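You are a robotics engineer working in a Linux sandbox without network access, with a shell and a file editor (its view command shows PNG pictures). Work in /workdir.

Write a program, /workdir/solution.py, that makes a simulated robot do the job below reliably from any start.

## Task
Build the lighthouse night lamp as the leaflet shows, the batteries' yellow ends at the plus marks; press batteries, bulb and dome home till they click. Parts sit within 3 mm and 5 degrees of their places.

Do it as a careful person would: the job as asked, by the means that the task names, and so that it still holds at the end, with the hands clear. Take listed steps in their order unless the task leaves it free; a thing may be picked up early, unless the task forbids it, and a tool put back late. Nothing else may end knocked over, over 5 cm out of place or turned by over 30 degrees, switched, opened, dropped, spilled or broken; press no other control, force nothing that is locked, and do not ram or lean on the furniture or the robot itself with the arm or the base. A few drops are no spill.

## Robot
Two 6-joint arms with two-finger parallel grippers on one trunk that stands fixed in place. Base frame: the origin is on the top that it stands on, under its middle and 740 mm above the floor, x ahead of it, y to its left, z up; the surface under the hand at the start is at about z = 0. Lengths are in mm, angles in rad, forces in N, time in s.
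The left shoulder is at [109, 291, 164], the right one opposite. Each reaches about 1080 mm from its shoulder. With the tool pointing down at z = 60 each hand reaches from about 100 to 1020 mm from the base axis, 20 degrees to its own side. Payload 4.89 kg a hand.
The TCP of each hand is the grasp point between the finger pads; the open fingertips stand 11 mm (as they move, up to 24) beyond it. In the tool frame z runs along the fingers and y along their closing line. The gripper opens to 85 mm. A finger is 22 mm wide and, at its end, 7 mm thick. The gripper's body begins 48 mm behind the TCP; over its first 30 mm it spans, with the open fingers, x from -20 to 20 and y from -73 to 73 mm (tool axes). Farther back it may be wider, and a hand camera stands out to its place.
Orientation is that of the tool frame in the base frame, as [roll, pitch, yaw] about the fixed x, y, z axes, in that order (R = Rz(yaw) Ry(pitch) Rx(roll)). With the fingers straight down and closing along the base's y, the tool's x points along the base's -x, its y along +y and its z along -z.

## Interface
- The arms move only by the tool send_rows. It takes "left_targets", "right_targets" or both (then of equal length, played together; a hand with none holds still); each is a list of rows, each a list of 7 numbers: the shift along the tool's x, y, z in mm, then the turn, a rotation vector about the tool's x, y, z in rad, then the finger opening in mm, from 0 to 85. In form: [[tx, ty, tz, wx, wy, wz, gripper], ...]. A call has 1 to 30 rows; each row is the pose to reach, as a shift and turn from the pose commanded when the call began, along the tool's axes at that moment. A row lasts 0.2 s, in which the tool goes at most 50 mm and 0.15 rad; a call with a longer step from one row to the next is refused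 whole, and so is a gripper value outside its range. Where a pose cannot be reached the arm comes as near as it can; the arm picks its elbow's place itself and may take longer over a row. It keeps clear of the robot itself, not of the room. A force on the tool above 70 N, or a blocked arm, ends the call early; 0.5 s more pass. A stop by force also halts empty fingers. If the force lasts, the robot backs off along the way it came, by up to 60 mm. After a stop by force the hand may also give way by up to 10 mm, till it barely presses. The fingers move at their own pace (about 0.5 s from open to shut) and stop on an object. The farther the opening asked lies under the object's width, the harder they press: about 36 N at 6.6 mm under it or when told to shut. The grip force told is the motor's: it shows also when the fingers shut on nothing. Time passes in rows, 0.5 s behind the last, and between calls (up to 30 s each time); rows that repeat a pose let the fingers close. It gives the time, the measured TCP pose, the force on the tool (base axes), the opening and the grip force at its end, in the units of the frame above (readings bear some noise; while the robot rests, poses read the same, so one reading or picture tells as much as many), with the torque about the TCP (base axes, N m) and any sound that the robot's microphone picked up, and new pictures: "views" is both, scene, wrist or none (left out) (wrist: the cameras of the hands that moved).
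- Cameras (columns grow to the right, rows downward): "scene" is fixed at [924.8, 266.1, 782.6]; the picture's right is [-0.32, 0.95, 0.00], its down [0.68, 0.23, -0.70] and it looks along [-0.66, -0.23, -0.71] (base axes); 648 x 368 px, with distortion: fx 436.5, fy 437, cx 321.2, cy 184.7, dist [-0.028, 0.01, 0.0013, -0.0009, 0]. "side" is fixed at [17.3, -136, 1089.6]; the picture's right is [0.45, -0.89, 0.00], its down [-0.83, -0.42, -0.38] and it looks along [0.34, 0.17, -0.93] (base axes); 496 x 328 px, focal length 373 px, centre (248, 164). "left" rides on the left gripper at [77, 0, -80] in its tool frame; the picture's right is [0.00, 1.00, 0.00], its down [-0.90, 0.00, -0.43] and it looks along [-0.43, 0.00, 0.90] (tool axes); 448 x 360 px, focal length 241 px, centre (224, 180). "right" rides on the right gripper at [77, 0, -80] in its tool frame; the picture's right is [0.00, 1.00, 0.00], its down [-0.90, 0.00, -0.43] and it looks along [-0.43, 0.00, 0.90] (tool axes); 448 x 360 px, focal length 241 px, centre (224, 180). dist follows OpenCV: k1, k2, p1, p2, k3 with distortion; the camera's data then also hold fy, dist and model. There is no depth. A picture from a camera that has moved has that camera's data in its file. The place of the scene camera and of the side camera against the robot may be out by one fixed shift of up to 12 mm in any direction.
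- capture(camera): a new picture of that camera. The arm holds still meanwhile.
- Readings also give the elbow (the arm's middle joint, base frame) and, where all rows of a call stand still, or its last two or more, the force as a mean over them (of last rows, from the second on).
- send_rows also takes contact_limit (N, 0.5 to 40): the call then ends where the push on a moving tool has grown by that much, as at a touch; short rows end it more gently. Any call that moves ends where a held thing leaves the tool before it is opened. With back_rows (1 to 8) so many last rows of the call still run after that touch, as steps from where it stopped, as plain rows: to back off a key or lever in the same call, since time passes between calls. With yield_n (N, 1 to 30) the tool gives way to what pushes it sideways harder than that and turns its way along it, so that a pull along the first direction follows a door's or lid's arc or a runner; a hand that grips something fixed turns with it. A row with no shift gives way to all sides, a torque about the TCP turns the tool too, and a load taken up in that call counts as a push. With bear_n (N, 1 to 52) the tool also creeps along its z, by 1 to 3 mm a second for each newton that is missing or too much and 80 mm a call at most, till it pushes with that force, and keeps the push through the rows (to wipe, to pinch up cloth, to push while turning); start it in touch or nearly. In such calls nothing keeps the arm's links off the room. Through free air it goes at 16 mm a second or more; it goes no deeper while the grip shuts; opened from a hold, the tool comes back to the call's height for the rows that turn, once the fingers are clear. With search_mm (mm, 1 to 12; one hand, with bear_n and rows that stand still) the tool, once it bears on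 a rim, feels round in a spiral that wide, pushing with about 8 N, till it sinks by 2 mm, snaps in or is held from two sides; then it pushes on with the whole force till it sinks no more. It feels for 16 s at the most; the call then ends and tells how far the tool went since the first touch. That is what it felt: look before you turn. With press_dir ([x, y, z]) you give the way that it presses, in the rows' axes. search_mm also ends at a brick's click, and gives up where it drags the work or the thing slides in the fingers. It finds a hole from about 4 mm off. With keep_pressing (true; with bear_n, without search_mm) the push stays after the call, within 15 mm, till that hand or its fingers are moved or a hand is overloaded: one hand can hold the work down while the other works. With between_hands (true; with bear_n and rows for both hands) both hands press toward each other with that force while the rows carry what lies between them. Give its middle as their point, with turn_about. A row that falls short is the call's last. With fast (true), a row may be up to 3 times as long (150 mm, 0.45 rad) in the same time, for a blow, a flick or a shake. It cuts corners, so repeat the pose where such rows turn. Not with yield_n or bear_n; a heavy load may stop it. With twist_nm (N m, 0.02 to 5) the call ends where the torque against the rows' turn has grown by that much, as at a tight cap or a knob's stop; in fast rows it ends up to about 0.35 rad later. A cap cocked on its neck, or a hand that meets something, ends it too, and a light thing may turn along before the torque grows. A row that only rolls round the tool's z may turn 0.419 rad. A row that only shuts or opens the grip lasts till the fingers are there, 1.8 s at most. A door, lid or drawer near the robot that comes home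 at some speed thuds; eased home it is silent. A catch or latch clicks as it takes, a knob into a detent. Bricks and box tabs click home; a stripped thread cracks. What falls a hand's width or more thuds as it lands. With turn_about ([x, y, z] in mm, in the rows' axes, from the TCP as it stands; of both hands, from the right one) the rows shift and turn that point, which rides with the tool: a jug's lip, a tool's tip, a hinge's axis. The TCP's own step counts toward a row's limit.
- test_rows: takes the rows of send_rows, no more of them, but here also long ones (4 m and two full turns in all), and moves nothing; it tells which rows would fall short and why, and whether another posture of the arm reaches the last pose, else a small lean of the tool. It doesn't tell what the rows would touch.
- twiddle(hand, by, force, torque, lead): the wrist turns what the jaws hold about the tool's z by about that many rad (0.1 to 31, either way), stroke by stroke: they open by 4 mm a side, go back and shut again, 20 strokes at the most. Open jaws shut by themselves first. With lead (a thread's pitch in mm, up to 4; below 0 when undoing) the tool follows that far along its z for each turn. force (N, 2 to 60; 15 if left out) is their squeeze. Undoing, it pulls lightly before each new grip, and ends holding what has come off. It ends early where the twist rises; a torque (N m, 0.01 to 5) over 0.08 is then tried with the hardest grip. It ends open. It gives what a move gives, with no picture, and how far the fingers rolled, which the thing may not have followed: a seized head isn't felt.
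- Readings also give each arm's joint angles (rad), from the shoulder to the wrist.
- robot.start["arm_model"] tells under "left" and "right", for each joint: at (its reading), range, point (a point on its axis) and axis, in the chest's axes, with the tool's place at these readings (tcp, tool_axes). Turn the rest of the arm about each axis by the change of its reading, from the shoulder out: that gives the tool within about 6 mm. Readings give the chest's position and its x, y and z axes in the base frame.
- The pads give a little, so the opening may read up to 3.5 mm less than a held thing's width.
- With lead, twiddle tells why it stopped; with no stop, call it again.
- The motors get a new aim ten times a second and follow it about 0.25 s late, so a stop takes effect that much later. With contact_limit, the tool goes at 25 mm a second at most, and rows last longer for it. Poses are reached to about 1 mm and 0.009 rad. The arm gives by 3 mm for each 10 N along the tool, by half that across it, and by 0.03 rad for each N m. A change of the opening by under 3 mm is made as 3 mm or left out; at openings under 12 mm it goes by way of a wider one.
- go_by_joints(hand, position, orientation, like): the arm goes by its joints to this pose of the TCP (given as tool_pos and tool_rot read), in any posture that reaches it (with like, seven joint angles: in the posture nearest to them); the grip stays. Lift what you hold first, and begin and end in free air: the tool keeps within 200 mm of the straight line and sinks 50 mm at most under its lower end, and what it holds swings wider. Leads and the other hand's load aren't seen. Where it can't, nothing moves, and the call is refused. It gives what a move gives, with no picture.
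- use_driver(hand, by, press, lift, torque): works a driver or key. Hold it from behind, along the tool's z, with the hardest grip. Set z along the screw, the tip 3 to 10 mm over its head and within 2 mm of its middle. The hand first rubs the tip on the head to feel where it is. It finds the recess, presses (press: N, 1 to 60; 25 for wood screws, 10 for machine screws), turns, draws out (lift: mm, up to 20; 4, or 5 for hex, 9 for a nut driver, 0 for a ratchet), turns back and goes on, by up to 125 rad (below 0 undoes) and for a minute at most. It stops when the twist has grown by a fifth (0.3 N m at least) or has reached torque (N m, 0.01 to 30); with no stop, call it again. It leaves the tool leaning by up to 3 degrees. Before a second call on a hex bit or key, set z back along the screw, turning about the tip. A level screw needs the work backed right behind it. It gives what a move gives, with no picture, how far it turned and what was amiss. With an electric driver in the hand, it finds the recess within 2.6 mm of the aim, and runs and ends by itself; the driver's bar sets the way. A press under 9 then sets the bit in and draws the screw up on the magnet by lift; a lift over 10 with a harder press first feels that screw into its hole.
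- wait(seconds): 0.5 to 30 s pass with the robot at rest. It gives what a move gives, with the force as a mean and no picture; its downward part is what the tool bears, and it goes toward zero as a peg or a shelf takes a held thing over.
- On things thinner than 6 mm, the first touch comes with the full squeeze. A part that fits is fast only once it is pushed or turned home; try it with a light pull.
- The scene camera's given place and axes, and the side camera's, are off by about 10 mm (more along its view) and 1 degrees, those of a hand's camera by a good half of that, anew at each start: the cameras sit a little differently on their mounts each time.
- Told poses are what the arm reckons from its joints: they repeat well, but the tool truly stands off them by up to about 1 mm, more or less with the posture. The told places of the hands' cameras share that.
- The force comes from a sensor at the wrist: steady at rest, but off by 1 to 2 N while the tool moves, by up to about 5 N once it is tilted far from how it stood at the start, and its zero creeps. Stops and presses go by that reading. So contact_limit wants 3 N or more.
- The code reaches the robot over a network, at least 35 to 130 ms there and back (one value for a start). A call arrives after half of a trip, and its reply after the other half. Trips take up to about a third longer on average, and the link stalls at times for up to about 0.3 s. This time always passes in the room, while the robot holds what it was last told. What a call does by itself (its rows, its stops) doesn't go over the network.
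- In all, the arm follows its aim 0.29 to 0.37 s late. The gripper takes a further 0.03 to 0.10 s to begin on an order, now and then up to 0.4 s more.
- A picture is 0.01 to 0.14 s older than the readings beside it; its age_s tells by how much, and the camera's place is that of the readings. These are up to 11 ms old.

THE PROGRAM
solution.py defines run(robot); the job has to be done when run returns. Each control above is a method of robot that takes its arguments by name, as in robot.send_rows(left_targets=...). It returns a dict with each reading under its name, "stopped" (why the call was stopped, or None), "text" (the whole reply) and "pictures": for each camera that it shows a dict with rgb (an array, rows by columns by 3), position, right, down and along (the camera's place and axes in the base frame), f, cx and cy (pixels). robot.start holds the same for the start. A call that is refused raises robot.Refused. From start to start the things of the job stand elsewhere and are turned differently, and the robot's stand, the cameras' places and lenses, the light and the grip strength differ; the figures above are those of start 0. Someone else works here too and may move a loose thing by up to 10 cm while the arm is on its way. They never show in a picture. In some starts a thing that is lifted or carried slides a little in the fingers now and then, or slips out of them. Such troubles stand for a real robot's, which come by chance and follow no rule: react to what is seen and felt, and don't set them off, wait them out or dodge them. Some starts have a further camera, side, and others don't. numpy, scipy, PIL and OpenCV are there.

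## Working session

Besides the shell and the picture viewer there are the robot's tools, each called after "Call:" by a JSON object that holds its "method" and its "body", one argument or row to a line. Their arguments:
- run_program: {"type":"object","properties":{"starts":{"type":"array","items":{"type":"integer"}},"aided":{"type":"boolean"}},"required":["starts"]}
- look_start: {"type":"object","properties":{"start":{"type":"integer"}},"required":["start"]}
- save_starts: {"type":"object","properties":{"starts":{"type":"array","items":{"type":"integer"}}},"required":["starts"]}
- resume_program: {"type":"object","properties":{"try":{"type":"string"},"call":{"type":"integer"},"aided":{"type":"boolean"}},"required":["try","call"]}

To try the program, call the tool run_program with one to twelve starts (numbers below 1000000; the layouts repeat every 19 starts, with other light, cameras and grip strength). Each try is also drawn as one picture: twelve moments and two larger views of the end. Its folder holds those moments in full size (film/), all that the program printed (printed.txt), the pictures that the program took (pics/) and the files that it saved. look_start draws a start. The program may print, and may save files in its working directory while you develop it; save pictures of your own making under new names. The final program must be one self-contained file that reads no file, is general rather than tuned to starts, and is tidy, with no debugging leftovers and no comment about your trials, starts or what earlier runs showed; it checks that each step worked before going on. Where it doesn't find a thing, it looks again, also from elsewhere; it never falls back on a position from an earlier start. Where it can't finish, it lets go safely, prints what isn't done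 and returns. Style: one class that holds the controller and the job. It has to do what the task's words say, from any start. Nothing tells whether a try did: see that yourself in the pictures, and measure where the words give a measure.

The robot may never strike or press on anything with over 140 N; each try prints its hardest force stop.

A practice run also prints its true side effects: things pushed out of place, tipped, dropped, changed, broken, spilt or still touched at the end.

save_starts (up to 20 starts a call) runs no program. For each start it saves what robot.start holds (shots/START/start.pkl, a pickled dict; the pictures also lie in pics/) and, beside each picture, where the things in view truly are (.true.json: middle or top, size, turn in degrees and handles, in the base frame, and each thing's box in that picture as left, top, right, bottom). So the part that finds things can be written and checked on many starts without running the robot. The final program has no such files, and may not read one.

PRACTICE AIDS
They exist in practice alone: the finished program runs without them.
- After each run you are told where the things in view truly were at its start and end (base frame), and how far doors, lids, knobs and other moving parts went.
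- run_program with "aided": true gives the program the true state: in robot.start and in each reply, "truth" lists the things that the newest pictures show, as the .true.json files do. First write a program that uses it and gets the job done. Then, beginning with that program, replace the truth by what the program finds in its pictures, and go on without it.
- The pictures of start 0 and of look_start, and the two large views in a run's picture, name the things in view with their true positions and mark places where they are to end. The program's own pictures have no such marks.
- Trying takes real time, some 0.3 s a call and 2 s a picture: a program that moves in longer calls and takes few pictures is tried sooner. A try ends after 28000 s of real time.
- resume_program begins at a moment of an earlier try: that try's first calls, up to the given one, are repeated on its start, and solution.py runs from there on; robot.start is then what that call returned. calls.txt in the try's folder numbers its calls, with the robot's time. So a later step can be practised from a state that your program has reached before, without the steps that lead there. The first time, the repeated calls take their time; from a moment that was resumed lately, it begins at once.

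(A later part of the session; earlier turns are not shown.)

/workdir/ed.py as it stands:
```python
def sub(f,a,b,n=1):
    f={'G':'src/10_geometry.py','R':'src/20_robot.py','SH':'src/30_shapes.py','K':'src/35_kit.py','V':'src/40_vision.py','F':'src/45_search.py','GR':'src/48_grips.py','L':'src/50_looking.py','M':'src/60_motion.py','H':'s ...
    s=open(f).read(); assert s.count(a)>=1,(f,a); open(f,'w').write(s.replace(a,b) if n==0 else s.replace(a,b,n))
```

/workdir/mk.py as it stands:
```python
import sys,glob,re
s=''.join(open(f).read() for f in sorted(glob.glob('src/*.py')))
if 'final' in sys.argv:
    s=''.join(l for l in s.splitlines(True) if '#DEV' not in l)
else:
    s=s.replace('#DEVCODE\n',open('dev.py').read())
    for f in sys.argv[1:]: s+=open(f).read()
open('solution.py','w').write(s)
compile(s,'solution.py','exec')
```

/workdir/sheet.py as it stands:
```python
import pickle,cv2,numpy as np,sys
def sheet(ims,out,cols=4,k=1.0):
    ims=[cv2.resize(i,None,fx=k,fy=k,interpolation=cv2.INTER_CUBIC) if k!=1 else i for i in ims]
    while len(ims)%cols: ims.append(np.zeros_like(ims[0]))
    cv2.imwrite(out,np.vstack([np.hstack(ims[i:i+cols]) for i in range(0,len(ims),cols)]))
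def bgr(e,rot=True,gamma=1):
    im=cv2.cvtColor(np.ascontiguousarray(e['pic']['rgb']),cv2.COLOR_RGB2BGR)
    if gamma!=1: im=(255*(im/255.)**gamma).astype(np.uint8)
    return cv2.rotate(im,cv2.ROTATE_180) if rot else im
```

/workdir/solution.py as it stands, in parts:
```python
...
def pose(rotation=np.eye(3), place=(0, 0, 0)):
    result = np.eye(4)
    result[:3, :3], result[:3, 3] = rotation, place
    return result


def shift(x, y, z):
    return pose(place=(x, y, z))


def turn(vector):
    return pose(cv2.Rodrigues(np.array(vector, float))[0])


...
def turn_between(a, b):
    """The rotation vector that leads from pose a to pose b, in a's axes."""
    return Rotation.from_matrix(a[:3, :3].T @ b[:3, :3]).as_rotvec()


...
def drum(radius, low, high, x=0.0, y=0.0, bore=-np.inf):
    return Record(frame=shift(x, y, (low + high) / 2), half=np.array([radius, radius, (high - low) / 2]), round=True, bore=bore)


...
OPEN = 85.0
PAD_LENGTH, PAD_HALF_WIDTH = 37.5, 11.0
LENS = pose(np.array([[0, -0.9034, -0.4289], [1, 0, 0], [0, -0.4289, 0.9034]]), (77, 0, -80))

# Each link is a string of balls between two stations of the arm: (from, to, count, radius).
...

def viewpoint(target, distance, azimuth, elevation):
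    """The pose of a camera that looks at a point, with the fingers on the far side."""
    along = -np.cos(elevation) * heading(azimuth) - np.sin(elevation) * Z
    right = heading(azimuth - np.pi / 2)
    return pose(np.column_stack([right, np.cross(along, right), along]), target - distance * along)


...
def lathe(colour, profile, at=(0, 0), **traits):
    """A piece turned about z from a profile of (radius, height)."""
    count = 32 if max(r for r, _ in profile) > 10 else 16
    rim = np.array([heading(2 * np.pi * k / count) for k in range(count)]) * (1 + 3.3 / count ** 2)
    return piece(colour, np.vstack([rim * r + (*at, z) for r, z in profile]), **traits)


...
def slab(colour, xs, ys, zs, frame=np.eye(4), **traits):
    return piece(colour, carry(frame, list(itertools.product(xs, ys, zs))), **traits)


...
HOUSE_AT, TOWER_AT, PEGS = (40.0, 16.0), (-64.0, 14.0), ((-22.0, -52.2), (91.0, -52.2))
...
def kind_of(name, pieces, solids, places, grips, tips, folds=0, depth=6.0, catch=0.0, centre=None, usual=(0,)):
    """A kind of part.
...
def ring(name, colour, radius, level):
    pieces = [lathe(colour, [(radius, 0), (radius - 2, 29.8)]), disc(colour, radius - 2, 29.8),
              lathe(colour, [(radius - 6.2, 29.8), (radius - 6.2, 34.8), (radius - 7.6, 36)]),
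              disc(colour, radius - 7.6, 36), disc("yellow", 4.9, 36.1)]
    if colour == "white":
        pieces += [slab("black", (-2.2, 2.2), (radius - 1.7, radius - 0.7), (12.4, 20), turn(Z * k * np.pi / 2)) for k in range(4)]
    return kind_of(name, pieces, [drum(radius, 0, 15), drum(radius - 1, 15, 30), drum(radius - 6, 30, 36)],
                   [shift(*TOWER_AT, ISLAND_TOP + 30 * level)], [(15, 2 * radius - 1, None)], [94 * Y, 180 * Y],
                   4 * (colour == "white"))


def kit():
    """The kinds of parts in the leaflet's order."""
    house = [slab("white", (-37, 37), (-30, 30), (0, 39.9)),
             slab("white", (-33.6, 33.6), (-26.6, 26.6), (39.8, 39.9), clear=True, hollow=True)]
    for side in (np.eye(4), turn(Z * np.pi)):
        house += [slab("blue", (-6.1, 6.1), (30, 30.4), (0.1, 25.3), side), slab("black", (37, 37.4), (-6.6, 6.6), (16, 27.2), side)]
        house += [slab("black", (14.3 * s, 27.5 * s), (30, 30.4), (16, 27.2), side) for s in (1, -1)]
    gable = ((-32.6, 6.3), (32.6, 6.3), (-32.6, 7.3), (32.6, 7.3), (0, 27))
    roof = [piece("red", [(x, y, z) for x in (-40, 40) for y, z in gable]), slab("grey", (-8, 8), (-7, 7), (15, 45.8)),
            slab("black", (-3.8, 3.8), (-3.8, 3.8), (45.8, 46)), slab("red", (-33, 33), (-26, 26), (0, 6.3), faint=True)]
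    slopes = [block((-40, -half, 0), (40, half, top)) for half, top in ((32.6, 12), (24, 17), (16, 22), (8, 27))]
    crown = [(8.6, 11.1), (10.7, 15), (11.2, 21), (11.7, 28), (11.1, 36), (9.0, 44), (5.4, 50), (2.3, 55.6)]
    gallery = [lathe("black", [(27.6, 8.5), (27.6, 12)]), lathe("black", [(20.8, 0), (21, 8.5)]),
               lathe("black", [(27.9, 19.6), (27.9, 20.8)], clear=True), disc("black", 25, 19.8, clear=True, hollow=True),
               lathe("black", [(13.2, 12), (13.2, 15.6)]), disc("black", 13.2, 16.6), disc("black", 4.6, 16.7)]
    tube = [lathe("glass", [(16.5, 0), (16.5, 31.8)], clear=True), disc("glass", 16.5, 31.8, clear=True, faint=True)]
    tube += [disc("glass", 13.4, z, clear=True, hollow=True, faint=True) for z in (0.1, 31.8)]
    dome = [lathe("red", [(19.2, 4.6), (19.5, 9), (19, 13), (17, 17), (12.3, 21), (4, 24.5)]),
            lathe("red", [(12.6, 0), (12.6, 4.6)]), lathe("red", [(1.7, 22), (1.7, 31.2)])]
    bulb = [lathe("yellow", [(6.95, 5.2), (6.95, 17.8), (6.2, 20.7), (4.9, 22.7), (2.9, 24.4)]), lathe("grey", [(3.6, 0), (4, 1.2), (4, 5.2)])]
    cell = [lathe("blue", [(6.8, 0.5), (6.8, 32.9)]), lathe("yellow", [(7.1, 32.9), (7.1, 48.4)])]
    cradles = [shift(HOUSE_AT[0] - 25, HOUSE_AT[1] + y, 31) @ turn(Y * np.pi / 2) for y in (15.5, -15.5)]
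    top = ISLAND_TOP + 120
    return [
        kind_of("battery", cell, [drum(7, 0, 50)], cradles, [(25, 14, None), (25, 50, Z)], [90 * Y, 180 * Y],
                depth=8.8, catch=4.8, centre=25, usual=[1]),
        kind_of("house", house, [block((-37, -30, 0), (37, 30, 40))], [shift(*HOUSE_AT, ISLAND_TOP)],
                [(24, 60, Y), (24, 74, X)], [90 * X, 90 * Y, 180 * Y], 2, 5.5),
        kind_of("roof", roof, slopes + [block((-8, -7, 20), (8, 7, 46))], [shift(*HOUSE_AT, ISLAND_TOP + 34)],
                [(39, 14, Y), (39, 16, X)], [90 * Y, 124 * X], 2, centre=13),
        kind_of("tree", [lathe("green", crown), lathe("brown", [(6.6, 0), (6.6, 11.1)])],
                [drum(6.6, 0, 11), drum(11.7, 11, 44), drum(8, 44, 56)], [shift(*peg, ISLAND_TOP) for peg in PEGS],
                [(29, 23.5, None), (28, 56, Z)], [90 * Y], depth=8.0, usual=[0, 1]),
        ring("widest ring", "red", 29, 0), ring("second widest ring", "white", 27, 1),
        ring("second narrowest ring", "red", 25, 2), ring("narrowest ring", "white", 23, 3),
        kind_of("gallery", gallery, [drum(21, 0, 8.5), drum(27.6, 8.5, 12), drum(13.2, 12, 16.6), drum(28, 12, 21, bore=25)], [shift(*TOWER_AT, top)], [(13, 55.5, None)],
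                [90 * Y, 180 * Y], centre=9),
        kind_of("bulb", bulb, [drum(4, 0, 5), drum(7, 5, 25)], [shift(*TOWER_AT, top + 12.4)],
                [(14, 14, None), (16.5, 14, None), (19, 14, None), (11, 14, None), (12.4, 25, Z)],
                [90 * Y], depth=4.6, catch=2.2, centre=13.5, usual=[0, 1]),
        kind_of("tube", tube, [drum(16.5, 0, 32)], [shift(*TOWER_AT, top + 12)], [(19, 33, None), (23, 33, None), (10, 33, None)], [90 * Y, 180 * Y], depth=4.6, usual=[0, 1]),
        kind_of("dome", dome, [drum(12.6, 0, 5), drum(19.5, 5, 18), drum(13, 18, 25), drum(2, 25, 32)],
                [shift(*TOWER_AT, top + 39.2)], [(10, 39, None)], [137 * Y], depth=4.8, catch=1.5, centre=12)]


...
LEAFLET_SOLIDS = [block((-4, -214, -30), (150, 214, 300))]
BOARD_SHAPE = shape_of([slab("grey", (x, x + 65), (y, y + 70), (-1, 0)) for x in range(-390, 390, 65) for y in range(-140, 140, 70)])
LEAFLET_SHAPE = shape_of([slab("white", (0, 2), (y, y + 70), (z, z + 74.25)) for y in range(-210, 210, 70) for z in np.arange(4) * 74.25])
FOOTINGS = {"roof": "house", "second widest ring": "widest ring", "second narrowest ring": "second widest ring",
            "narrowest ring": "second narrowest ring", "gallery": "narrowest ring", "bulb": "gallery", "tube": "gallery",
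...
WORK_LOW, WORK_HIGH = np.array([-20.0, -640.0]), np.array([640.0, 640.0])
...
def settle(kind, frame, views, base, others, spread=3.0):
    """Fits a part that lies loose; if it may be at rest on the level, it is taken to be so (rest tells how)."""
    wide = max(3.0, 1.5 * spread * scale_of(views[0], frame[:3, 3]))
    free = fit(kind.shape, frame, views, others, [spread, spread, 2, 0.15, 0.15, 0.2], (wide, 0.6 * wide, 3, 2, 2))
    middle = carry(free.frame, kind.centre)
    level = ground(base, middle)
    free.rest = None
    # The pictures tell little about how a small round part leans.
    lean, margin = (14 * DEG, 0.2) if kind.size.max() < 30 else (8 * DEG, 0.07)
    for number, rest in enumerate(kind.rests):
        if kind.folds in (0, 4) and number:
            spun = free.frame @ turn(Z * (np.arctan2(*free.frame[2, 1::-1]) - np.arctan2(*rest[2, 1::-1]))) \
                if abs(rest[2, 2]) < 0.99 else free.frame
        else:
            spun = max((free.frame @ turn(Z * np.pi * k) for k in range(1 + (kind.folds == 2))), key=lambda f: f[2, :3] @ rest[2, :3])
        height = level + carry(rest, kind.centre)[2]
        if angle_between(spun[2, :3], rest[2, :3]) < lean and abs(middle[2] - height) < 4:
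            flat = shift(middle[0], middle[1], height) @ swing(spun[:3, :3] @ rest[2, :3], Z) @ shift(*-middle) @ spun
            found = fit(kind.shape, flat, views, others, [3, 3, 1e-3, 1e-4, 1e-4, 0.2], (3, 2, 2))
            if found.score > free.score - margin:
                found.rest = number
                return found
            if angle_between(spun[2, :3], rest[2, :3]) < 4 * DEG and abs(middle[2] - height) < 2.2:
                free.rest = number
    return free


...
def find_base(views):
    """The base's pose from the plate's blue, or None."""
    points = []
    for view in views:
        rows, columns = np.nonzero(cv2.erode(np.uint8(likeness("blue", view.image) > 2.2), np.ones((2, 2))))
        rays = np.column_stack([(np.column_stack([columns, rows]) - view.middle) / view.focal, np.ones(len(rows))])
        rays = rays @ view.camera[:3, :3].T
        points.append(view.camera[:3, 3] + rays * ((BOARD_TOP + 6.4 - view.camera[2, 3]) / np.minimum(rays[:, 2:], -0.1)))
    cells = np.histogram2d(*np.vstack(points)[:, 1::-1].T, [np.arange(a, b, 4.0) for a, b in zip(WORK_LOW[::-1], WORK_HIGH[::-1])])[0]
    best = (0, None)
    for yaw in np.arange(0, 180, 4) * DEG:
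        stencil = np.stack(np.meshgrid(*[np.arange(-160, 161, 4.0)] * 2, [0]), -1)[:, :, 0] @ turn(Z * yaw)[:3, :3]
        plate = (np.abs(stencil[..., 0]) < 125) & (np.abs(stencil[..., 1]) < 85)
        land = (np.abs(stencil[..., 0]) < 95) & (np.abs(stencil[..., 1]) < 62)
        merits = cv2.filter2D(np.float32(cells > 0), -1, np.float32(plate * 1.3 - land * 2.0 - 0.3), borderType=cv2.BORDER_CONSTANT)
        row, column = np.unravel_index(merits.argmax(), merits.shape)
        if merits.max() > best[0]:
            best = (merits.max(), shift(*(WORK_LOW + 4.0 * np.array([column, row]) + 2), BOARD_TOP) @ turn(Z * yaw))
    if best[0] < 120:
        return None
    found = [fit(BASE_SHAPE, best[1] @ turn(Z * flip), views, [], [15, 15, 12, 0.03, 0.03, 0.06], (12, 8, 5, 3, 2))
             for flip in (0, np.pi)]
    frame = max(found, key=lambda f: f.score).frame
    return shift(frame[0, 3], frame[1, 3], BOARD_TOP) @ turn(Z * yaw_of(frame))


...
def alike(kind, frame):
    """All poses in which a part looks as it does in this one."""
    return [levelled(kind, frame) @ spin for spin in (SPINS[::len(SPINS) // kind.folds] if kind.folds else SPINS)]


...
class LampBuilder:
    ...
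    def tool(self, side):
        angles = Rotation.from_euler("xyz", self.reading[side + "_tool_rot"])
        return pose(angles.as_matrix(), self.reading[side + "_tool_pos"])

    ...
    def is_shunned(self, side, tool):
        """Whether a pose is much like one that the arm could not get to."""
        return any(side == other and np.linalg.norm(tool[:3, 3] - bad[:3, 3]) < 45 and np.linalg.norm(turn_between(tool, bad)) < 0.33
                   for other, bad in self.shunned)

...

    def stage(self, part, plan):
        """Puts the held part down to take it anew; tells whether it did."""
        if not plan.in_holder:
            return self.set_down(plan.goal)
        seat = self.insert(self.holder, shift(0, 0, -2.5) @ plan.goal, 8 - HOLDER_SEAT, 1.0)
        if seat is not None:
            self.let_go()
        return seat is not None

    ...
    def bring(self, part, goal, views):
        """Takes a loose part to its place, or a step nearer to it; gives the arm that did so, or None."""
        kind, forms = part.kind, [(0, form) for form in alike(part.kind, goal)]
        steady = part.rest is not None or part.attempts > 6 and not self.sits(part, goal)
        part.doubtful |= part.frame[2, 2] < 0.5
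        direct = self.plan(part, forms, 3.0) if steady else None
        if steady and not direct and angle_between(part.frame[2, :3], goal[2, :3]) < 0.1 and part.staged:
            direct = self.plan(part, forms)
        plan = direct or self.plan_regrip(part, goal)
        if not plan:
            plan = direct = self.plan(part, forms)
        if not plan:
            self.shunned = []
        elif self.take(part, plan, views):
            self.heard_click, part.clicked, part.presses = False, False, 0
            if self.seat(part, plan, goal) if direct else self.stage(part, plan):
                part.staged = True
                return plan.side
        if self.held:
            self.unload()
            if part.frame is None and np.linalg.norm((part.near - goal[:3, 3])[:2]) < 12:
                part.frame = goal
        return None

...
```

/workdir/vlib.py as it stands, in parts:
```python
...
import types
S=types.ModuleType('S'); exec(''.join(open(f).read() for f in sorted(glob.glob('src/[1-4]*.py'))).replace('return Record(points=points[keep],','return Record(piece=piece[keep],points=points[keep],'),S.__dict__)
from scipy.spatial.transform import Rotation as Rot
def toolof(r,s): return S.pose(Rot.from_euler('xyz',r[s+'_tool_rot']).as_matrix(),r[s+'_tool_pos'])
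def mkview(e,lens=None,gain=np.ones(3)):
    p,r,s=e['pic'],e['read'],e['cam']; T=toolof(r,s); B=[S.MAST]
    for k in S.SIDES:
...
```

```bash
cd /workdir && python3 - <<'EOF'
from ed import sub
import re
sub('R','PAD_LENGTH, PAD_HALF_WIDTH = 37.5, 11.0','PAD_HALF_WIDTH = 11.0')
lens='LENS = pose(np.array([[0, -0.9034, -0.4289], [1, 0, 0], [0, -0.4289, 0.9034]]), (77, 0, -80))\n'
sub('R',lens,'')
sub('vlib.py','from scipy.spatial.transform import Rotation as Rot\n','from scipy.spatial.transform import Rotation as Rot\nexec('+repr(lens)+',S.__dict__)\n')
sub('R','\n\n\n\ndef viewpoint','\n\n\ndef viewpoint')
sub('H','def stage(self, part, plan):','def stage(self, plan):'); sub('H','self.stage(part, plan)','self.stage(plan)')
sub('H','kind, forms = part.kind, [(0, form) for form in alike(part.kind, goal)]','forms = [(0, form) for form in alike(part.kind, goal)]')
sub('K','''        pieces += [slab("black", (-2.2, 2.2), (radius - 1.7, radius - 0.7), (12.4, 20), turn(Z * k * np.pi / 2)) for k in range(4)]''',
'''        pieces += [slab("black", (-2.2, 2.2), (radius - 1.7, radius - 0.7), (12.4, 20), turn(Z * k * np.pi / 2))
                   for k in range(4)]''')
sub('K','''(0.1, 25.3), side), slab("black", (37''','''(0.1, 25.3), side),
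                  slab("black", (37''')
sub('K','''(2.9, 24.4)]), lathe("grey"''','''(2.9, 24.4)]),
            lathe("grey"''')
sub('K','''        kind_of("gallery", gallery, [drum(21, 0, 8.5), drum(27.6, 8.5, 12), drum(13.2, 12, 16.6), drum(28, 12, 21, bore=25)], [shift(*TOWER_AT, top)], [(13, 55.5, None)],
                [90 * Y, 180 * Y], centre=9),''','''        kind_of("gallery", gallery, [drum(21, 0, 8.5), drum(27.6, 8.5, 12), drum(13.2, 12, 16.6), drum(28, 12, 21, bore=25)],
                [shift(*TOWER_AT, top)], [(13, 55.5, None)], [90 * Y, 180 * Y], centre=9),''')
sub('K','''[shift(*TOWER_AT, top + 12)], [(19, 33, None), (23''','''[shift(*TOWER_AT, top + 12)],
                [(19, 33, None), (23''')
sub('K','''(y, y + 70), (-1, 0)) for x in''','''(y, y + 70), (-1, 0))
                        for x in''')
sub('K','''(z, z + 74.25)) for y in''','''(z, z + 74.25))
                          for y in''')
sub('F','''            spun = max((free.frame @ turn(Z * np.pi * k) for k in range(1 + (kind.folds == 2))), key=lambda f: f[2, :3] @ rest[2, :3])''',
'''            spun = max((free.frame @ turn(Z * np.pi * k) for k in range(1 + (kind.folds == 2))),
                       key=lambda f: f[2, :3] @ rest[2, :3])''')
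sub('F','''    cells = np.histogram2d(*np.vstack(points)[:, 1::-1].T, [np.arange(a, b, 4.0) for a, b in zip(WORK_LOW[::-1], WORK_HIGH[::-1])])[0]
''','''    bins = [np.arange(a, b, 4.0) for a, b in zip(WORK_LOW[::-1], WORK_HIGH[::-1])]
    blue = np.float32(np.histogram2d(*np.vstack(points)[:, 1::-1].T, bins)[0] > 0)
''')
sub('F','cv2.filter2D(np.float32(cells > 0), -1,','cv2.filter2D(blue, -1,')
sub('M','''        return any(side == other and np.linalg.norm(tool[:3, 3] - bad[:3, 3]) < 45 and np.linalg.norm(turn_between(tool, bad)) < 0.33
                   for other, bad in self.shunned)''','''        return any(np.linalg.norm(tool[:3, 3] - bad[:3, 3]) < 45 and np.linalg.norm(turn_between(tool, bad)) < 0.33
                   for other, bad in self.shunned if other == side)''')
EOF
python3 mk.py final && awk 'length>130' solution.py | wc -l && python3 -c "import solution" && grep -c "" solution.py && cp solution.py final_v1.py && md5sum solution.py
```

```text
0
1851
068853a3b99123be43f87ab720955ede  solution.py
```

Call:
{"method": "run_program", "body": {
  "starts": [200,201,202,203,204,205,206,207,208,209,210,211],
  "aided": false
}}

```text
start 200: the program ran to its end; ended at 1165 s after 691 calls; force stops 0; side effects: none; picture: runs/024_start200/film.png
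truly, at the start (base frame, mm): keeper house middle [420.0, -267.0, 29.0], turned -86.0 degrees; house roof middle [442.0, -445.0, 32.0], turned 7.0 degrees; widest tower ring middle [426.0, 113.0, 27.0], turned -53.0 degrees; second widest tower ring middle [320.0, 205.0, 27.0], turned -90.0 degrees; second narrowest tower ring middle [417.0, 249.0, 27.0], turned -177.0 degrees; narrowest tower ring middle [320.0, 110.0, 27.0], turned -90.0 degrees; lantern gallery middle [305.0, -405.0, 20.0], turned -90.0 degrees; lantern tube middle [84.0, 185.0, 16.0], turned 45.0 degrees; poplar tree middle [62.0, 127.0, 28.0], turned 2.0 degrees; poplar tree middle [270.0, 328.0, 13.0], turned 144.0 degrees; lamp battery middle [134.0, -282.0, 7.0], turned -98.0 degrees; lamp battery middle [161.0, 3.0, 7.0], turned 143.0 degrees; lantern bulb middle [141.0, 214.0, 7.0], turned -131.0 degrees; lantern dome middle [202.0, -468.0, 25.0], turned 9.0 degrees; lighthouse leaflet middle [596.0, -98.0, 133.0], turned -90.0 degrees
truly, at the end (base frame, mm): keeper house middle [351.0, -120.0, 49.0], turned -90.0 degrees; house roof middle [351.0, -121.0, 86.0], turned 90.0 degrees; widest tower ring middle [350.0, -16.0, 47.0], turned -69.0 degrees; second widest tower ring middle [350.0, -16.0, 77.0], turned -90.0 degrees; second narrowest tower ring middle [350.0, -16.0, 107.0], turned 148.0 degrees; narrowest tower ring middle [350.0, -17.0, 137.0], turned -91.0 degrees; lantern gallery middle [350.0, -17.0, 160.0], turned -63.0 degrees; lantern tube middle [351.0, -17.0, 177.0], turned 11.0 degrees; poplar tree middle [283.0, -59.0, 57.0], turned 18.0 degrees; poplar tree middle [283.0, -171.0, 57.0], turned 148.0 degrees; lamp battery middle [336.0, -121.0, 40.0], turned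 -90.0 degrees; lamp battery middle [367.0, -121.0, 40.0], turned -90.0 degrees; lantern dome middle [351.0, -17.0, 204.0], turned 100.0 degrees
The lamp is built.

start 201: the program ran to its end; ended at 1295 s after 763 calls; force stops 0; side effects: none; picture: runs/024_start201/film.png
truly, at the start (base frame, mm): keeper house middle [406.0, -199.0, 29.0], turned -46.0 degrees; house roof middle [469.0, -365.0, 32.0], turned -77.0 degrees; widest tower ring middle [415.0, 215.0, 27.0], turned -90.0 degrees; second widest tower ring middle [477.0, 390.0, 25.0], turned 146.0 degrees; second narrowest tower ring middle [415.0, 310.0, 27.0], turned -90.0 degrees; narrowest tower ring middle [320.0, 210.0, 27.0], turned -90.0 degrees; lantern gallery middle [305.0, -305.0, 20.0], turned -90.0 degrees; lantern tube middle [166.0, 392.0, 16.0], turned 88.0 degrees; poplar tree middle [264.0, 409.0, 37.0], turned -48.0 degrees; poplar tree middle [155.0, -27.0, 28.0], turned -86.0 degrees; lamp battery middle [153.0, -202.0, 7.0], turned 94.0 degrees; lamp battery middle [158.0, -120.0, 7.0], turned 119.0 degrees; lantern bulb middle [186.0, 285.0, 11.0], turned -161.0 degrees; lantern dome middle [142.0, -282.0, 16.0], turned 101.0 degrees; lighthouse leaflet middle [597.0, 15.0, 133.0], turned -89.0 degrees; lighthouse island base middle [335.0, 20.0, 26.0], turned -90.0 degrees
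truly, at the end (base frame, mm): keeper house middle [352.0, -21.0, 49.0], turned -90.0 degrees; house roof middle [352.0, -21.0, 86.0], turned -90.0 degrees; widest tower ring middle [349.0, 84.0, 47.0], turned -105.0 degrees; second widest tower ring middle [349.0, 84.0, 77.0], turned 90.0 degrees; second narrowest tower ring middle [349.0, 84.0, 107.0], turned -97.0 degrees; narrowest tower ring middle [350.0, 84.0, 137.0], turned -90.0 degrees; lantern gallery middle [350.0, 85.0, 160.0], turned -43.0 degrees; lantern tube middle [350.0, 85.0, 177.0], turned -159.0 degrees; poplar tree middle [284.0, -72.0, 57.0], turned -83.0 degrees; poplar tree middle [282.0, 42.0, 57.0], turned -75.0 degrees; lamp battery middle [336.0, -20.0, 40.0], turned -90.0 degrees; lamp battery middle [367.0, -20.0, 40.0], turned -90.0 degrees; lantern bulb middle [350.0, 85.0, 174.0], turned -174.0 degrees; lantern dome middle [350.0, 85.0, 204.0], turned 81.0 degrees
The lamp is built.

start 202: the program ran to its end; ended at 1102 s after 631 calls; force stops 0; side effects: none; picture: runs/024_start202/film.png
truly, at the start (base frame, mm): keeper house middle [411.0, -197.0, 29.0], turned -8.0 degrees; house roof middle [414.0, -350.0, 32.0], turned -118.0 degrees; widest tower ring middle [429.0, 222.0, 27.0], turned 16.0 degrees; second widest tower ring middle [342.0, 423.0, 24.0], turned -49.0 degrees; second narrowest tower ring middle [395.0, 322.0, 27.0], turned -42.0 degrees; narrowest tower ring middle [320.0, 210.0, 27.0], turned -90.0 degrees; lantern gallery middle [305.0, -305.0, 20.0], turned -90.0 degrees; lantern tube middle [203.0, 422.0, 21.0], turned 49.0 degrees; poplar tree middle [235.0, 190.0, 37.0], turned -90.0 degrees; poplar tree middle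 [158.0, 154.0, 28.0], turned 157.0 degrees; lamp battery middle [158.0, 34.0, 7.0], turned 139.0 degrees; lamp battery middle [147.0, -164.0, 7.0], turned 68.0 degrees; lantern bulb middle [163.0, 281.0, 7.0], turned -5.0 degrees; lantern dome middle [134.0, -296.0, 16.0], turned 32.0 degrees; lighthouse leaflet middle [591.0, -3.0, 133.0], turned -90.0 degrees; lighthouse island base middle [335.0, 20.0, 26.0], turned -90.0 degrees
truly, at the end (base frame, mm): keeper house middle [351.0, -20.0, 49.0], turned 90.0 degrees; house roof middle [351.0, -20.0, 86.0], turned -90.0 degrees; widest tower ring middle [350.0, 84.0, 47.0], turned 17.0 degrees; second widest tower ring middle [349.0, 84.0, 77.0], turned 0.0 degrees; second narrowest tower ring middle [349.0, 83.0, 107.0], turned -55.0 degrees; narrowest tower ring middle [349.0, 83.0, 137.0], turned -90.0 degrees; lantern gallery middle [350.0, 83.0, 160.0], turned -38.0 degrees; lantern tube middle [350.0, 83.0, 177.0], turned 25.0 degrees; poplar tree middle [283.0, 42.0, 57.0], turned -95.0 degrees; poplar tree middle [283.0, -71.0, 57.0], turned 128.0 degrees; lamp battery middle [367.0, -20.0, 40.0], turned -90.0 degrees; lantern bulb middle [350.0, 83.0, 174.0], turned -149.0 degrees; lantern dome middle [350.0, 83.0, 204.0], turned 74.0 degrees
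The lamp is built.

start 203: the program ran to its end; ended at 1004 s after 614 calls; force stops 0; side effects: none; picture: runs/024_start203/film.png
truly, at the start (base frame, mm): keeper house middle [448.0, -185.0, 29.0], turned 67.0 degrees; house roof middle [462.0, -353.0, 32.0], turned -83.0 degrees; widest tower ring middle [415.0, 215.0, 27.0], turned -90.0 degrees; second widest tower ring middle [320.0, 305.0, 27.0], turned -90.0 degrees; second narrowest tower ring middle [435.0, 357.0, 27.0], turned -144.0 degrees; narrowest tower ring middle [320.0, 210.0, 27.0], turned -90.0 degrees; lantern gallery middle [305.0, -305.0, 20.0], turned -90.0 degrees; lantern tube middle [152.0, 306.0, 16.0], turned -51.0 degrees; poplar tree middle [106.0, 124.0, 28.0], turned 78.0 degrees; poplar tree middle [197.0, 25.0, 37.0], turned -14.0 degrees; lamp battery middle [176.0, -235.0, 7.0], turned -70.0 degrees; lamp battery middle [163.0, -23.0, 7.0], turned 177.0 degrees; lantern bulb middle [213.0, 387.0, 16.0], turned -76.0 degrees; lantern dome middle [153.0, -302.0, 16.0], turned -104.0 degrees; lighthouse leaflet middle [600.0, 20.0, 133.0], turned -90.0 degrees
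truly, at the end (base frame, mm): keeper house middle [351.0, -20.0, 49.0], turned 90.0 degrees; house roof middle [351.0, -20.0, 86.0], turned -90.0 degrees; widest tower ring middle [349.0, 84.0, 47.0], turned -103.0 degrees; second widest tower ring middle [349.0, 84.0, 77.0], turned -90.0 degrees; second narrowest tower ring middle [349.0, 84.0, 107.0], turned 173.0 degrees; narrowest tower ring middle [349.0, 84.0, 137.0], turned -90.0 degrees; lantern gallery middle [349.0, 84.0, 160.0], turned -61.0 degrees; lantern tube middle [349.0, 84.0, 177.0], turned -82.0 degrees; poplar tree middle [283.0, -72.0, 57.0], turned 79.0 degrees; poplar tree middle [283.0, 42.0, 57.0], turned 0.0 degrees; lamp battery middle [336.0, -21.0, 40.0], turned -90.0 degrees; lamp battery middle [367.0, -21.0, 40.0], turned -90.0 degrees; lantern bulb middle [349.0, 84.0, 174.0], turned 13.0 degrees; lantern dome middle [349.0, 84.0, 204.0], turned -91.0 degrees
The lamp is built.

start 204: the program ran to its end; ended at 1456 s after 851 calls; force stops 0; side effects: none; picture: runs/024_start204/film.png
truly, at the start (base frame, mm): keeper house middle [395.0, -180.0, 29.0], turned -90.0 degrees; house roof middle [472.0, -344.0, 32.0], turned -172.0 degrees; widest tower ring middle [425.0, 237.0, 27.0], turned -104.0 degrees; second widest tower ring middle [484.0, 389.0, 24.0], turned 25.0 degrees; second narrowest tower ring middle [390.0, 332.0, 27.0], turned 96.0 degrees; narrowest tower ring middle [320.0, 210.0, 27.0], turned -90.0 degrees; lantern gallery middle [305.0, -305.0, 20.0], turned -90.0 degrees; lantern tube middle [235.0, 310.0, 25.0], turned -90.0 degrees; poplar tree middle [145.0, -71.0, 28.0], turned -70.0 degrees; poplar tree middle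 [126.0, 235.0, 28.0], turned -85.0 degrees; lamp battery middle [166.0, -122.0, 7.0], turned -158.0 degrees; lamp battery middle [149.0, 9.0, 7.0], turned 14.0 degrees; lantern bulb middle [200.0, 424.0, 7.0], turned 77.0 degrees; lantern dome middle [133.0, -281.0, 16.0], turned 160.0 degrees; lighthouse leaflet middle [594.0, 9.0, 133.0], turned -89.0 degrees; lighthouse island base middle [335.0, 20.0, 26.0], turned -90.0 degrees
truly, at the end (base frame, mm): keeper house middle [351.0, -21.0, 49.0], turned -90.0 degrees; house roof middle [351.0, -21.0, 86.0], turned -90.0 degrees; widest tower ring middle [349.0, 84.0, 47.0], turned -111.0 degrees; second widest tower ring middle [349.0, 84.0, 77.0], turned 90.0 degrees; second narrowest tower ring middle [349.0, 84.0, 107.0], turned 89.0 degrees; narrowest tower ring middle [349.0, 83.0, 137.0], turned -90.0 degrees; lantern gallery middle [349.0, 83.0, 160.0], turned -37.0 degrees; lantern tube middle [349.0, 83.0, 177.0], turned -105.0 degrees; poplar tree middle [282.0, 42.0, 57.0], turned -44.0 degrees; poplar tree middle [283.0, -72.0, 57.0], turned -107.0 degrees; lamp battery middle [367.0, -21.0, 40.0], turned -90.0 degrees; lamp battery middle [336.0, -21.0, 40.0], turned -90.0 degrees; lantern bulb middle [349.0, 83.0, 174.0], turned 22.0 degrees; lantern dome middle [349.0, 83.0, 204.0], turned -161.0 degrees
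The lamp is built.

start 205: the program ran to its end; ended at 951 s after 586 calls; force stops 0; side effects: none; picture: runs/024_start205/film.png
truly, at the start (base frame, mm): keeper house middle [443.0, -181.0, 29.0], turned 152.0 degrees; house roof middle [411.0, -376.0, 31.0], turned 135.0 degrees; widest tower ring middle [421.0, 227.0, 27.0], turned 162.0 degrees; second widest tower ring middle [320.0, 305.0, 27.0], turned -90.0 degrees; second narrowest tower ring middle [455.0, 370.0, 27.0], turned 52.0 degrees; narrowest tower ring middle [320.0, 210.0, 27.0], turned -90.0 degrees; lantern gallery middle [311.0, -368.0, 20.0], turned 13.0 degrees; lantern tube middle [235.0, 310.0, 25.0], turned -90.0 degrees; poplar tree middle [156.0, 150.0, 28.0], turned 168.0 degrees; poplar tree middle [171.0, -49.0, 28.0], turned -169.0 degrees; lamp battery middle [129.0, -175.0, 7.0], turned 166.0 degrees; lamp battery middle [164.0, -229.0, 7.0], turned -29.0 degrees; lantern bulb middle [173.0, 361.0, 7.0], turned -115.0 degrees; lantern dome middle [124.0, -299.0, 16.0], turned 115.0 degrees; lighthouse leaflet middle [600.0, 20.0, 133.0], turned -90.0 degrees; lighthouse island base middle [335.0, 20.0, 26.0], turned -90.0 degrees
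truly, at the end (base frame, mm): keeper house middle [352.0, -20.0, 49.0], turned 90.0 degrees; house roof middle [351.0, -20.0, 86.0], turned 90.0 degrees; widest tower ring middle [349.0, 83.0, 47.0], turned 143.0 degrees; second widest tower ring middle [349.0, 83.0, 77.0], turned 179.0 degrees; second narrowest tower ring middle [349.0, 83.0, 107.0], turned 7.0 degrees; narrowest tower ring middle [349.0, 83.0, 137.0], turned -90.0 degrees; lantern gallery middle [349.0, 82.0, 160.0], turned 42.0 degrees; lantern tube middle [349.0, 82.0, 177.0], turned -102.0 degrees; poplar tree middle [284.0, -72.0, 57.0], turned 163.0 degrees; poplar tree middle [283.0, 41.0, 57.0], turned -149.0 degrees; lamp battery middle [336.0, -21.0, 40.0], turned -90.0 degrees; lantern bulb middle [349.0, 82.0, 174.0], turned 0.0 degrees; lantern dome middle [349.0, 82.0, 204.0], turned -170.0 degrees
The lamp is built.

start 206: the program ran to its end; ended at 1053 s after 637 calls; force stops 0; side effects: none; picture: runs/024_start206/film.png
truly, at the start (base frame, mm): keeper house middle [419.0, -188.0, 29.0], turned 10.0 degrees; house roof middle [446.0, -275.0, 32.0], turned 176.0 degrees; widest tower ring middle [405.0, 202.0, 27.0], turned -163.0 degrees; second widest tower ring middle [433.0, 386.0, 27.0], turned -115.0 degrees; second narrowest tower ring middle [401.0, 283.0, 27.0], turned -22.0 degrees; narrowest tower ring middle [320.0, 210.0, 27.0], turned -90.0 degrees; lantern gallery middle [305.0, -305.0, 20.0], turned -90.0 degrees; lantern tube middle [117.0, 283.0, 16.0], turned -92.0 degrees; poplar tree middle [82.0, 180.0, 28.0], turned 105.0 degrees; poplar tree middle [153.0, 307.0, 12.0], turned 145.0 degrees; lamp battery middle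 [172.0, -110.0, 7.0], turned 102.0 degrees; lamp battery middle [164.0, -209.0, 7.0], turned 165.0 degrees; lantern bulb middle [186.0, 401.0, 9.0], turned -151.0 degrees; lantern dome middle [120.0, -300.0, 16.0], turned 52.0 degrees; lighthouse leaflet middle [592.0, 24.0, 133.0], turned -89.0 degrees; lighthouse island base middle [335.0, 20.0, 26.0], turned -90.0 degrees
truly, at the end (base frame, mm): keeper house middle [352.0, -20.0, 49.0], turned 90.0 degrees; house roof middle [352.0, -20.0, 86.0], turned -90.0 degrees; widest tower ring middle [350.0, 84.0, 47.0], turned -175.0 degrees; second widest tower ring middle [350.0, 84.0, 77.0], turned -90.0 degrees; second narrowest tower ring middle [350.0, 84.0, 107.0], turned -40.0 degrees; narrowest tower ring middle [350.0, 84.0, 137.0], turned -90.0 degrees; lantern gallery middle [350.0, 84.0, 160.0], turned -31.0 degrees; lantern tube middle [349.0, 84.0, 177.0], turned -115.0 degrees; poplar tree middle [283.0, 42.0, 57.0], turned 79.0 degrees; poplar tree middle [283.0, -71.0, 57.0], turned 107.0 degrees; lamp battery middle [367.0, -20.0, 40.0], turned -90.0 degrees; lamp battery middle [336.0, -20.0, 40.0], turned -91.0 degrees; lantern bulb middle [350.0, 84.0, 174.0], turned -105.0 degrees; lantern dome middle [349.0, 84.0, 204.0], turned 79.0 degrees
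The lamp is built.

start 207: the program ran to its end; ended at 952 s after 571 calls; force stops 0; side effects: none; picture: runs/024_start207/film.png
truly, at the start (base frame, mm): keeper house middle [395.0, -280.0, 29.0], turned -90.0 degrees; house roof middle [440.0, -441.0, 32.0], turned 46.0 degrees; widest tower ring middle [398.0, 119.0, 27.0], turned 78.0 degrees; second widest tower ring middle [456.0, 290.0, 27.0], turned -6.0 degrees; second narrowest tower ring middle [430.0, 192.0, 27.0], turned 88.0 degrees; narrowest tower ring middle [320.0, 110.0, 27.0], turned -90.0 degrees; lantern gallery middle [305.0, -405.0, 20.0], turned -90.0 degrees; lantern tube middle [96.0, 214.0, 16.0], turned -83.0 degrees; poplar tree middle [57.0, 120.0, 28.0], turned 61.0 degrees; poplar tree middle [287.0, 296.0, 37.0], turned -115.0 degrees; lamp battery middle [170.0, -175.0, 7.0], turned 6.0 degrees; lamp battery middle [150.0, -53.0, 7.0], turned -18.0 degrees; lantern bulb middle [147.0, 237.0, 7.0], turned 22.0 degrees; lantern dome middle [239.0, -455.0, 25.0], turned -7.0 degrees; lighthouse leaflet middle [594.0, -127.0, 133.0], turned -88.0 degrees; lighthouse island base middle [335.0, -80.0, 26.0], turned -90.0 degrees
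truly, at the end (base frame, mm): keeper house middle [351.0, -120.0, 49.0], turned -90.0 degrees; house roof middle [351.0, -120.0, 86.0], turned 90.0 degrees; widest tower ring middle [349.0, -16.0, 47.0], turned 57.0 degrees; second widest tower ring middle [349.0, -17.0, 77.0], turned -90.0 degrees; second narrowest tower ring middle [349.0, -16.0, 107.0], turned 64.0 degrees; narrowest tower ring middle [349.0, -16.0, 137.0], turned -90.0 degrees; lantern gallery middle [349.0, -16.0, 160.0], turned -70.0 degrees; lantern tube middle [349.0, -16.0, 177.0], turned -111.0 degrees; poplar tree middle [282.0, -58.0, 57.0], turned 71.0 degrees; poplar tree middle [283.0, -171.0, 57.0], turned -171.0 degrees; lamp battery middle [367.0, -120.0, 40.0], turned -90.0 degrees; lamp battery middle [336.0, -120.0, 40.0], turned -90.0 degrees; lantern bulb middle [349.0, -16.0, 174.0], turned 174.0 degrees; lantern dome middle [349.0, -16.0, 204.0], turned 82.0 degrees
The lamp is built.

start 208: the simulator could not run this start; take another

start 209: the program ran to its end; ended at 1186 s after 662 calls; force stops 0; side effects: none; picture: runs/024_start209/film.png
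truly, at the start (base frame, mm): keeper house middle [419.0, -185.0, 29.0], turned 54.0 degrees; house roof middle [395.0, -300.0, 32.0], turned -90.0 degrees; widest tower ring middle [390.0, 188.0, 27.0], turned 89.0 degrees; second widest tower ring middle [483.0, 390.0, 24.0], turned 159.0 degrees; second narrowest tower ring middle [442.0, 295.0, 27.0], turned 36.0 degrees; narrowest tower ring middle [320.0, 210.0, 27.0], turned -90.0 degrees; lantern gallery middle [485.0, -305.0, 17.0], turned 107.0 degrees; lantern tube middle [87.0, 281.0, 16.0], turned -94.0 degrees; poplar tree middle [151.0, -119.0, 28.0], turned 50.0 degrees; poplar tree middle [149.0, 166.0, 28.0], turned -81.0 degrees; lamp battery middle [160.0, -56.0, 7.0], turned 162.0 degrees; lamp battery middle [130.0, -160.0, 7.0], turned 2.0 degrees; lantern bulb middle [183.0, 390.0, 7.0], turned -90.0 degrees; lantern dome middle [125.0, -302.0, 16.0], turned 68.0 degrees; lighthouse leaflet middle [600.0, 20.0, 133.0], turned -90.0 degrees; lighthouse island base middle [335.0, 20.0, 26.0], turned -90.0 degrees
truly, at the end (base frame, mm): keeper house middle [351.0, -20.0, 49.0], turned 90.0 degrees; house roof middle [351.0, -21.0, 86.0], turned -90.0 degrees; widest tower ring middle [349.0, 84.0, 47.0], turned 68.0 degrees; second widest tower ring middle [349.0, 84.0, 77.0], turned 91.0 degrees; second narrowest tower ring middle [349.0, 84.0, 107.0], turned 8.0 degrees; narrowest tower ring middle [349.0, 84.0, 137.0], turned -86.0 degrees; lantern gallery middle [349.0, 84.0, 160.0], turned 118.0 degrees; lantern tube middle [349.0, 84.0, 177.0], turned -125.0 degrees; poplar tree middle [284.0, -71.0, 57.0], turned 68.0 degrees; poplar tree middle [282.0, 42.0, 57.0], turned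 -75.0 degrees; lamp battery middle [367.0, -20.0, 40.0], turned -90.0 degrees; lamp battery middle [336.0, -20.0, 40.0], turned -90.0 degrees; lantern bulb middle [349.0, 84.0, 174.0], turned 17.0 degrees; lantern dome middle [349.0, 84.0, 204.0], turned 110.0 degrees
The lamp is built.

start 210: the program ran to its end; ended at 1248 s after 702 calls; force stops 0; side effects: none; picture: runs/024_start210/film.png
truly, at the start (base frame, mm): keeper house middle [431.0, -190.0, 29.0], turned 44.0 degrees; house roof middle [400.0, -364.0, 32.0], turned -95.0 degrees; widest tower ring middle [415.0, 215.0, 27.0], turned -90.0 degrees; second widest tower ring middle [422.0, 393.0, 27.0], turned -161.0 degrees; second narrowest tower ring middle [487.0, 294.0, 24.0], turned -77.0 degrees; narrowest tower ring middle [320.0, 210.0, 27.0], turned -90.0 degrees; lantern gallery middle [295.0, -365.0, 20.0], turned 93.0 degrees; lantern tube middle [235.0, 310.0, 25.0], turned -90.0 degrees; poplar tree middle [167.0, 247.0, 12.0], turned -91.0 degrees; poplar tree middle [138.0, 131.0, 28.0], turned -165.0 degrees; lamp battery middle [156.0, -103.0, 7.0], turned -43.0 degrees; lamp battery middle [151.0, -157.0, 7.0], turned -21.0 degrees; lantern bulb middle [230.0, 405.0, 16.0], turned 68.0 degrees; lantern dome middle [181.0, -358.0, 20.0], turned -52.0 degrees; lighthouse leaflet middle [597.0, 33.0, 133.0], turned -91.0 degrees; lighthouse island base middle [335.0, 20.0, 26.0], turned -90.0 degrees
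truly, at the end (base frame, mm): keeper house middle [351.0, -20.0, 49.0], turned 90.0 degrees; house roof middle [352.0, -21.0, 86.0], turned -90.0 degrees; widest tower ring middle [349.0, 83.0, 47.0], turned -90.0 degrees; second widest tower ring middle [350.0, 84.0, 77.0], turned 180.0 degrees; second narrowest tower ring middle [350.0, 84.0, 107.0], turned -76.0 degrees; narrowest tower ring middle [350.0, 84.0, 137.0], turned -90.0 degrees; lantern gallery middle [349.0, 84.0, 160.0], turned 118.0 degrees; lantern tube middle [349.0, 83.0, 177.0], turned -111.0 degrees; poplar tree middle [283.0, -71.0, 57.0], turned -159.0 degrees; poplar tree middle [282.0, 41.0, 57.0], turned 179.0 degrees; lamp battery middle [367.0, -20.0, 40.0], turned -90.0 degrees; lamp battery middle [336.0, -20.0, 40.0], turned -90.0 degrees; lantern dome middle [349.0, 83.0, 204.0], turned 11.0 degrees
The lamp is built.

start 211: the program ran to its end; ended at 1321 s after 827 calls; force stops 0; side effects: none; picture: runs/024_start211/film.png
truly, at the start (base frame, mm): keeper house middle [395.0, -280.0, 29.0], turned -90.0 degrees; house roof middle [395.0, -400.0, 32.0], turned -90.0 degrees; widest tower ring middle [415.0, 115.0, 27.0], turned -90.0 degrees; second widest tower ring middle [291.0, 309.0, 27.0], turned -92.0 degrees; second narrowest tower ring middle [437.0, 219.0, 27.0], turned 3.0 degrees; narrowest tower ring middle [320.0, 110.0, 27.0], turned -90.0 degrees; lantern gallery middle [486.0, -430.0, 17.0], turned -54.0 degrees; lantern tube middle [114.0, 269.0, 16.0], turned -50.0 degrees; poplar tree middle [131.0, 138.0, 28.0], turned -7.0 degrees; poplar tree middle [161.0, -80.0, 28.0], turned -8.0 degrees; lamp battery middle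 [166.0, -213.0, 7.0], turned -173.0 degrees; lamp battery middle [142.0, -294.0, 7.0], turned -88.0 degrees; lantern bulb middle [205.0, 330.0, 7.0], turned -32.0 degrees; lantern dome middle [197.0, -465.0, 25.0], turned 35.0 degrees; lighthouse leaflet middle [591.0, -70.0, 133.0], turned -89.0 degrees; lighthouse island base middle [335.0, -80.0, 26.0], turned -90.0 degrees
truly, at the end (base frame, mm): keeper house middle [351.0, -120.0, 49.0], turned -90.0 degrees; house roof middle [351.0, -120.0, 86.0], turned -90.0 degrees; widest tower ring middle [349.0, -16.0, 47.0], turned -106.0 degrees; second widest tower ring middle [349.0, -16.0, 77.0], turned -90.0 degrees; second narrowest tower ring middle [349.0, -16.0, 107.0], turned -19.0 degrees; narrowest tower ring middle [349.0, -16.0, 137.0], turned -90.0 degrees; lantern gallery middle [349.0, -17.0, 160.0], turned 6.0 degrees; lantern tube middle [349.0, -17.0, 177.0], turned -80.0 degrees; poplar tree middle [283.0, -172.0, 57.0], turned -6.0 degrees; poplar tree middle [283.0, -58.0, 57.0], turned 9.0 degrees; lamp battery middle [367.0, -121.0, 40.0], turned -90.0 degrees; lamp battery middle [336.0, -121.0, 40.0], turned -90.0 degrees; lantern dome middle [349.0, -17.0, 204.0], turned 66.0 degrees
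The lamp is built.
```

View /workdir/runs/024_start210/film.png

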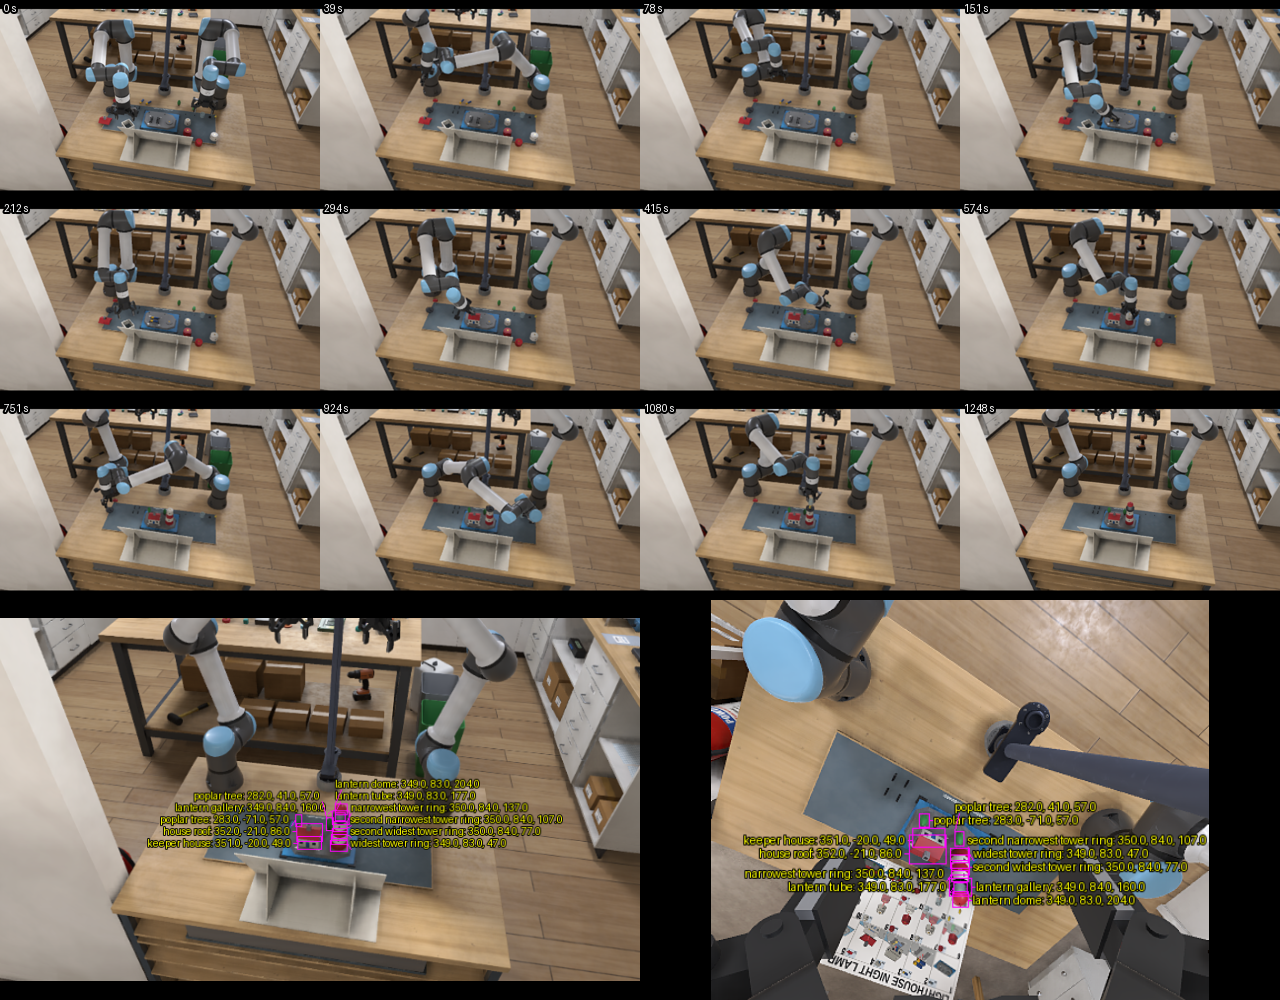

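```bash
cd /workdir; ls runs/024_start208 2>&1 | head; ls runs/024_start209; ls runs/024_start209/pics | wc -l; ls runs/024_start209/pics | tail -4; head -c 600 runs/024_start208/printed.txt
```

```text
ls: cannot access 'runs/024_start208': No such file or directory
calls.txt
film
film.png
pics
printed.txt
solution.py
300
715_left.json
715_left.png
717_left.json
717_left.pnghead: cannot open 'runs/024_start208/printed.txt' for reading: No such file or directory
```

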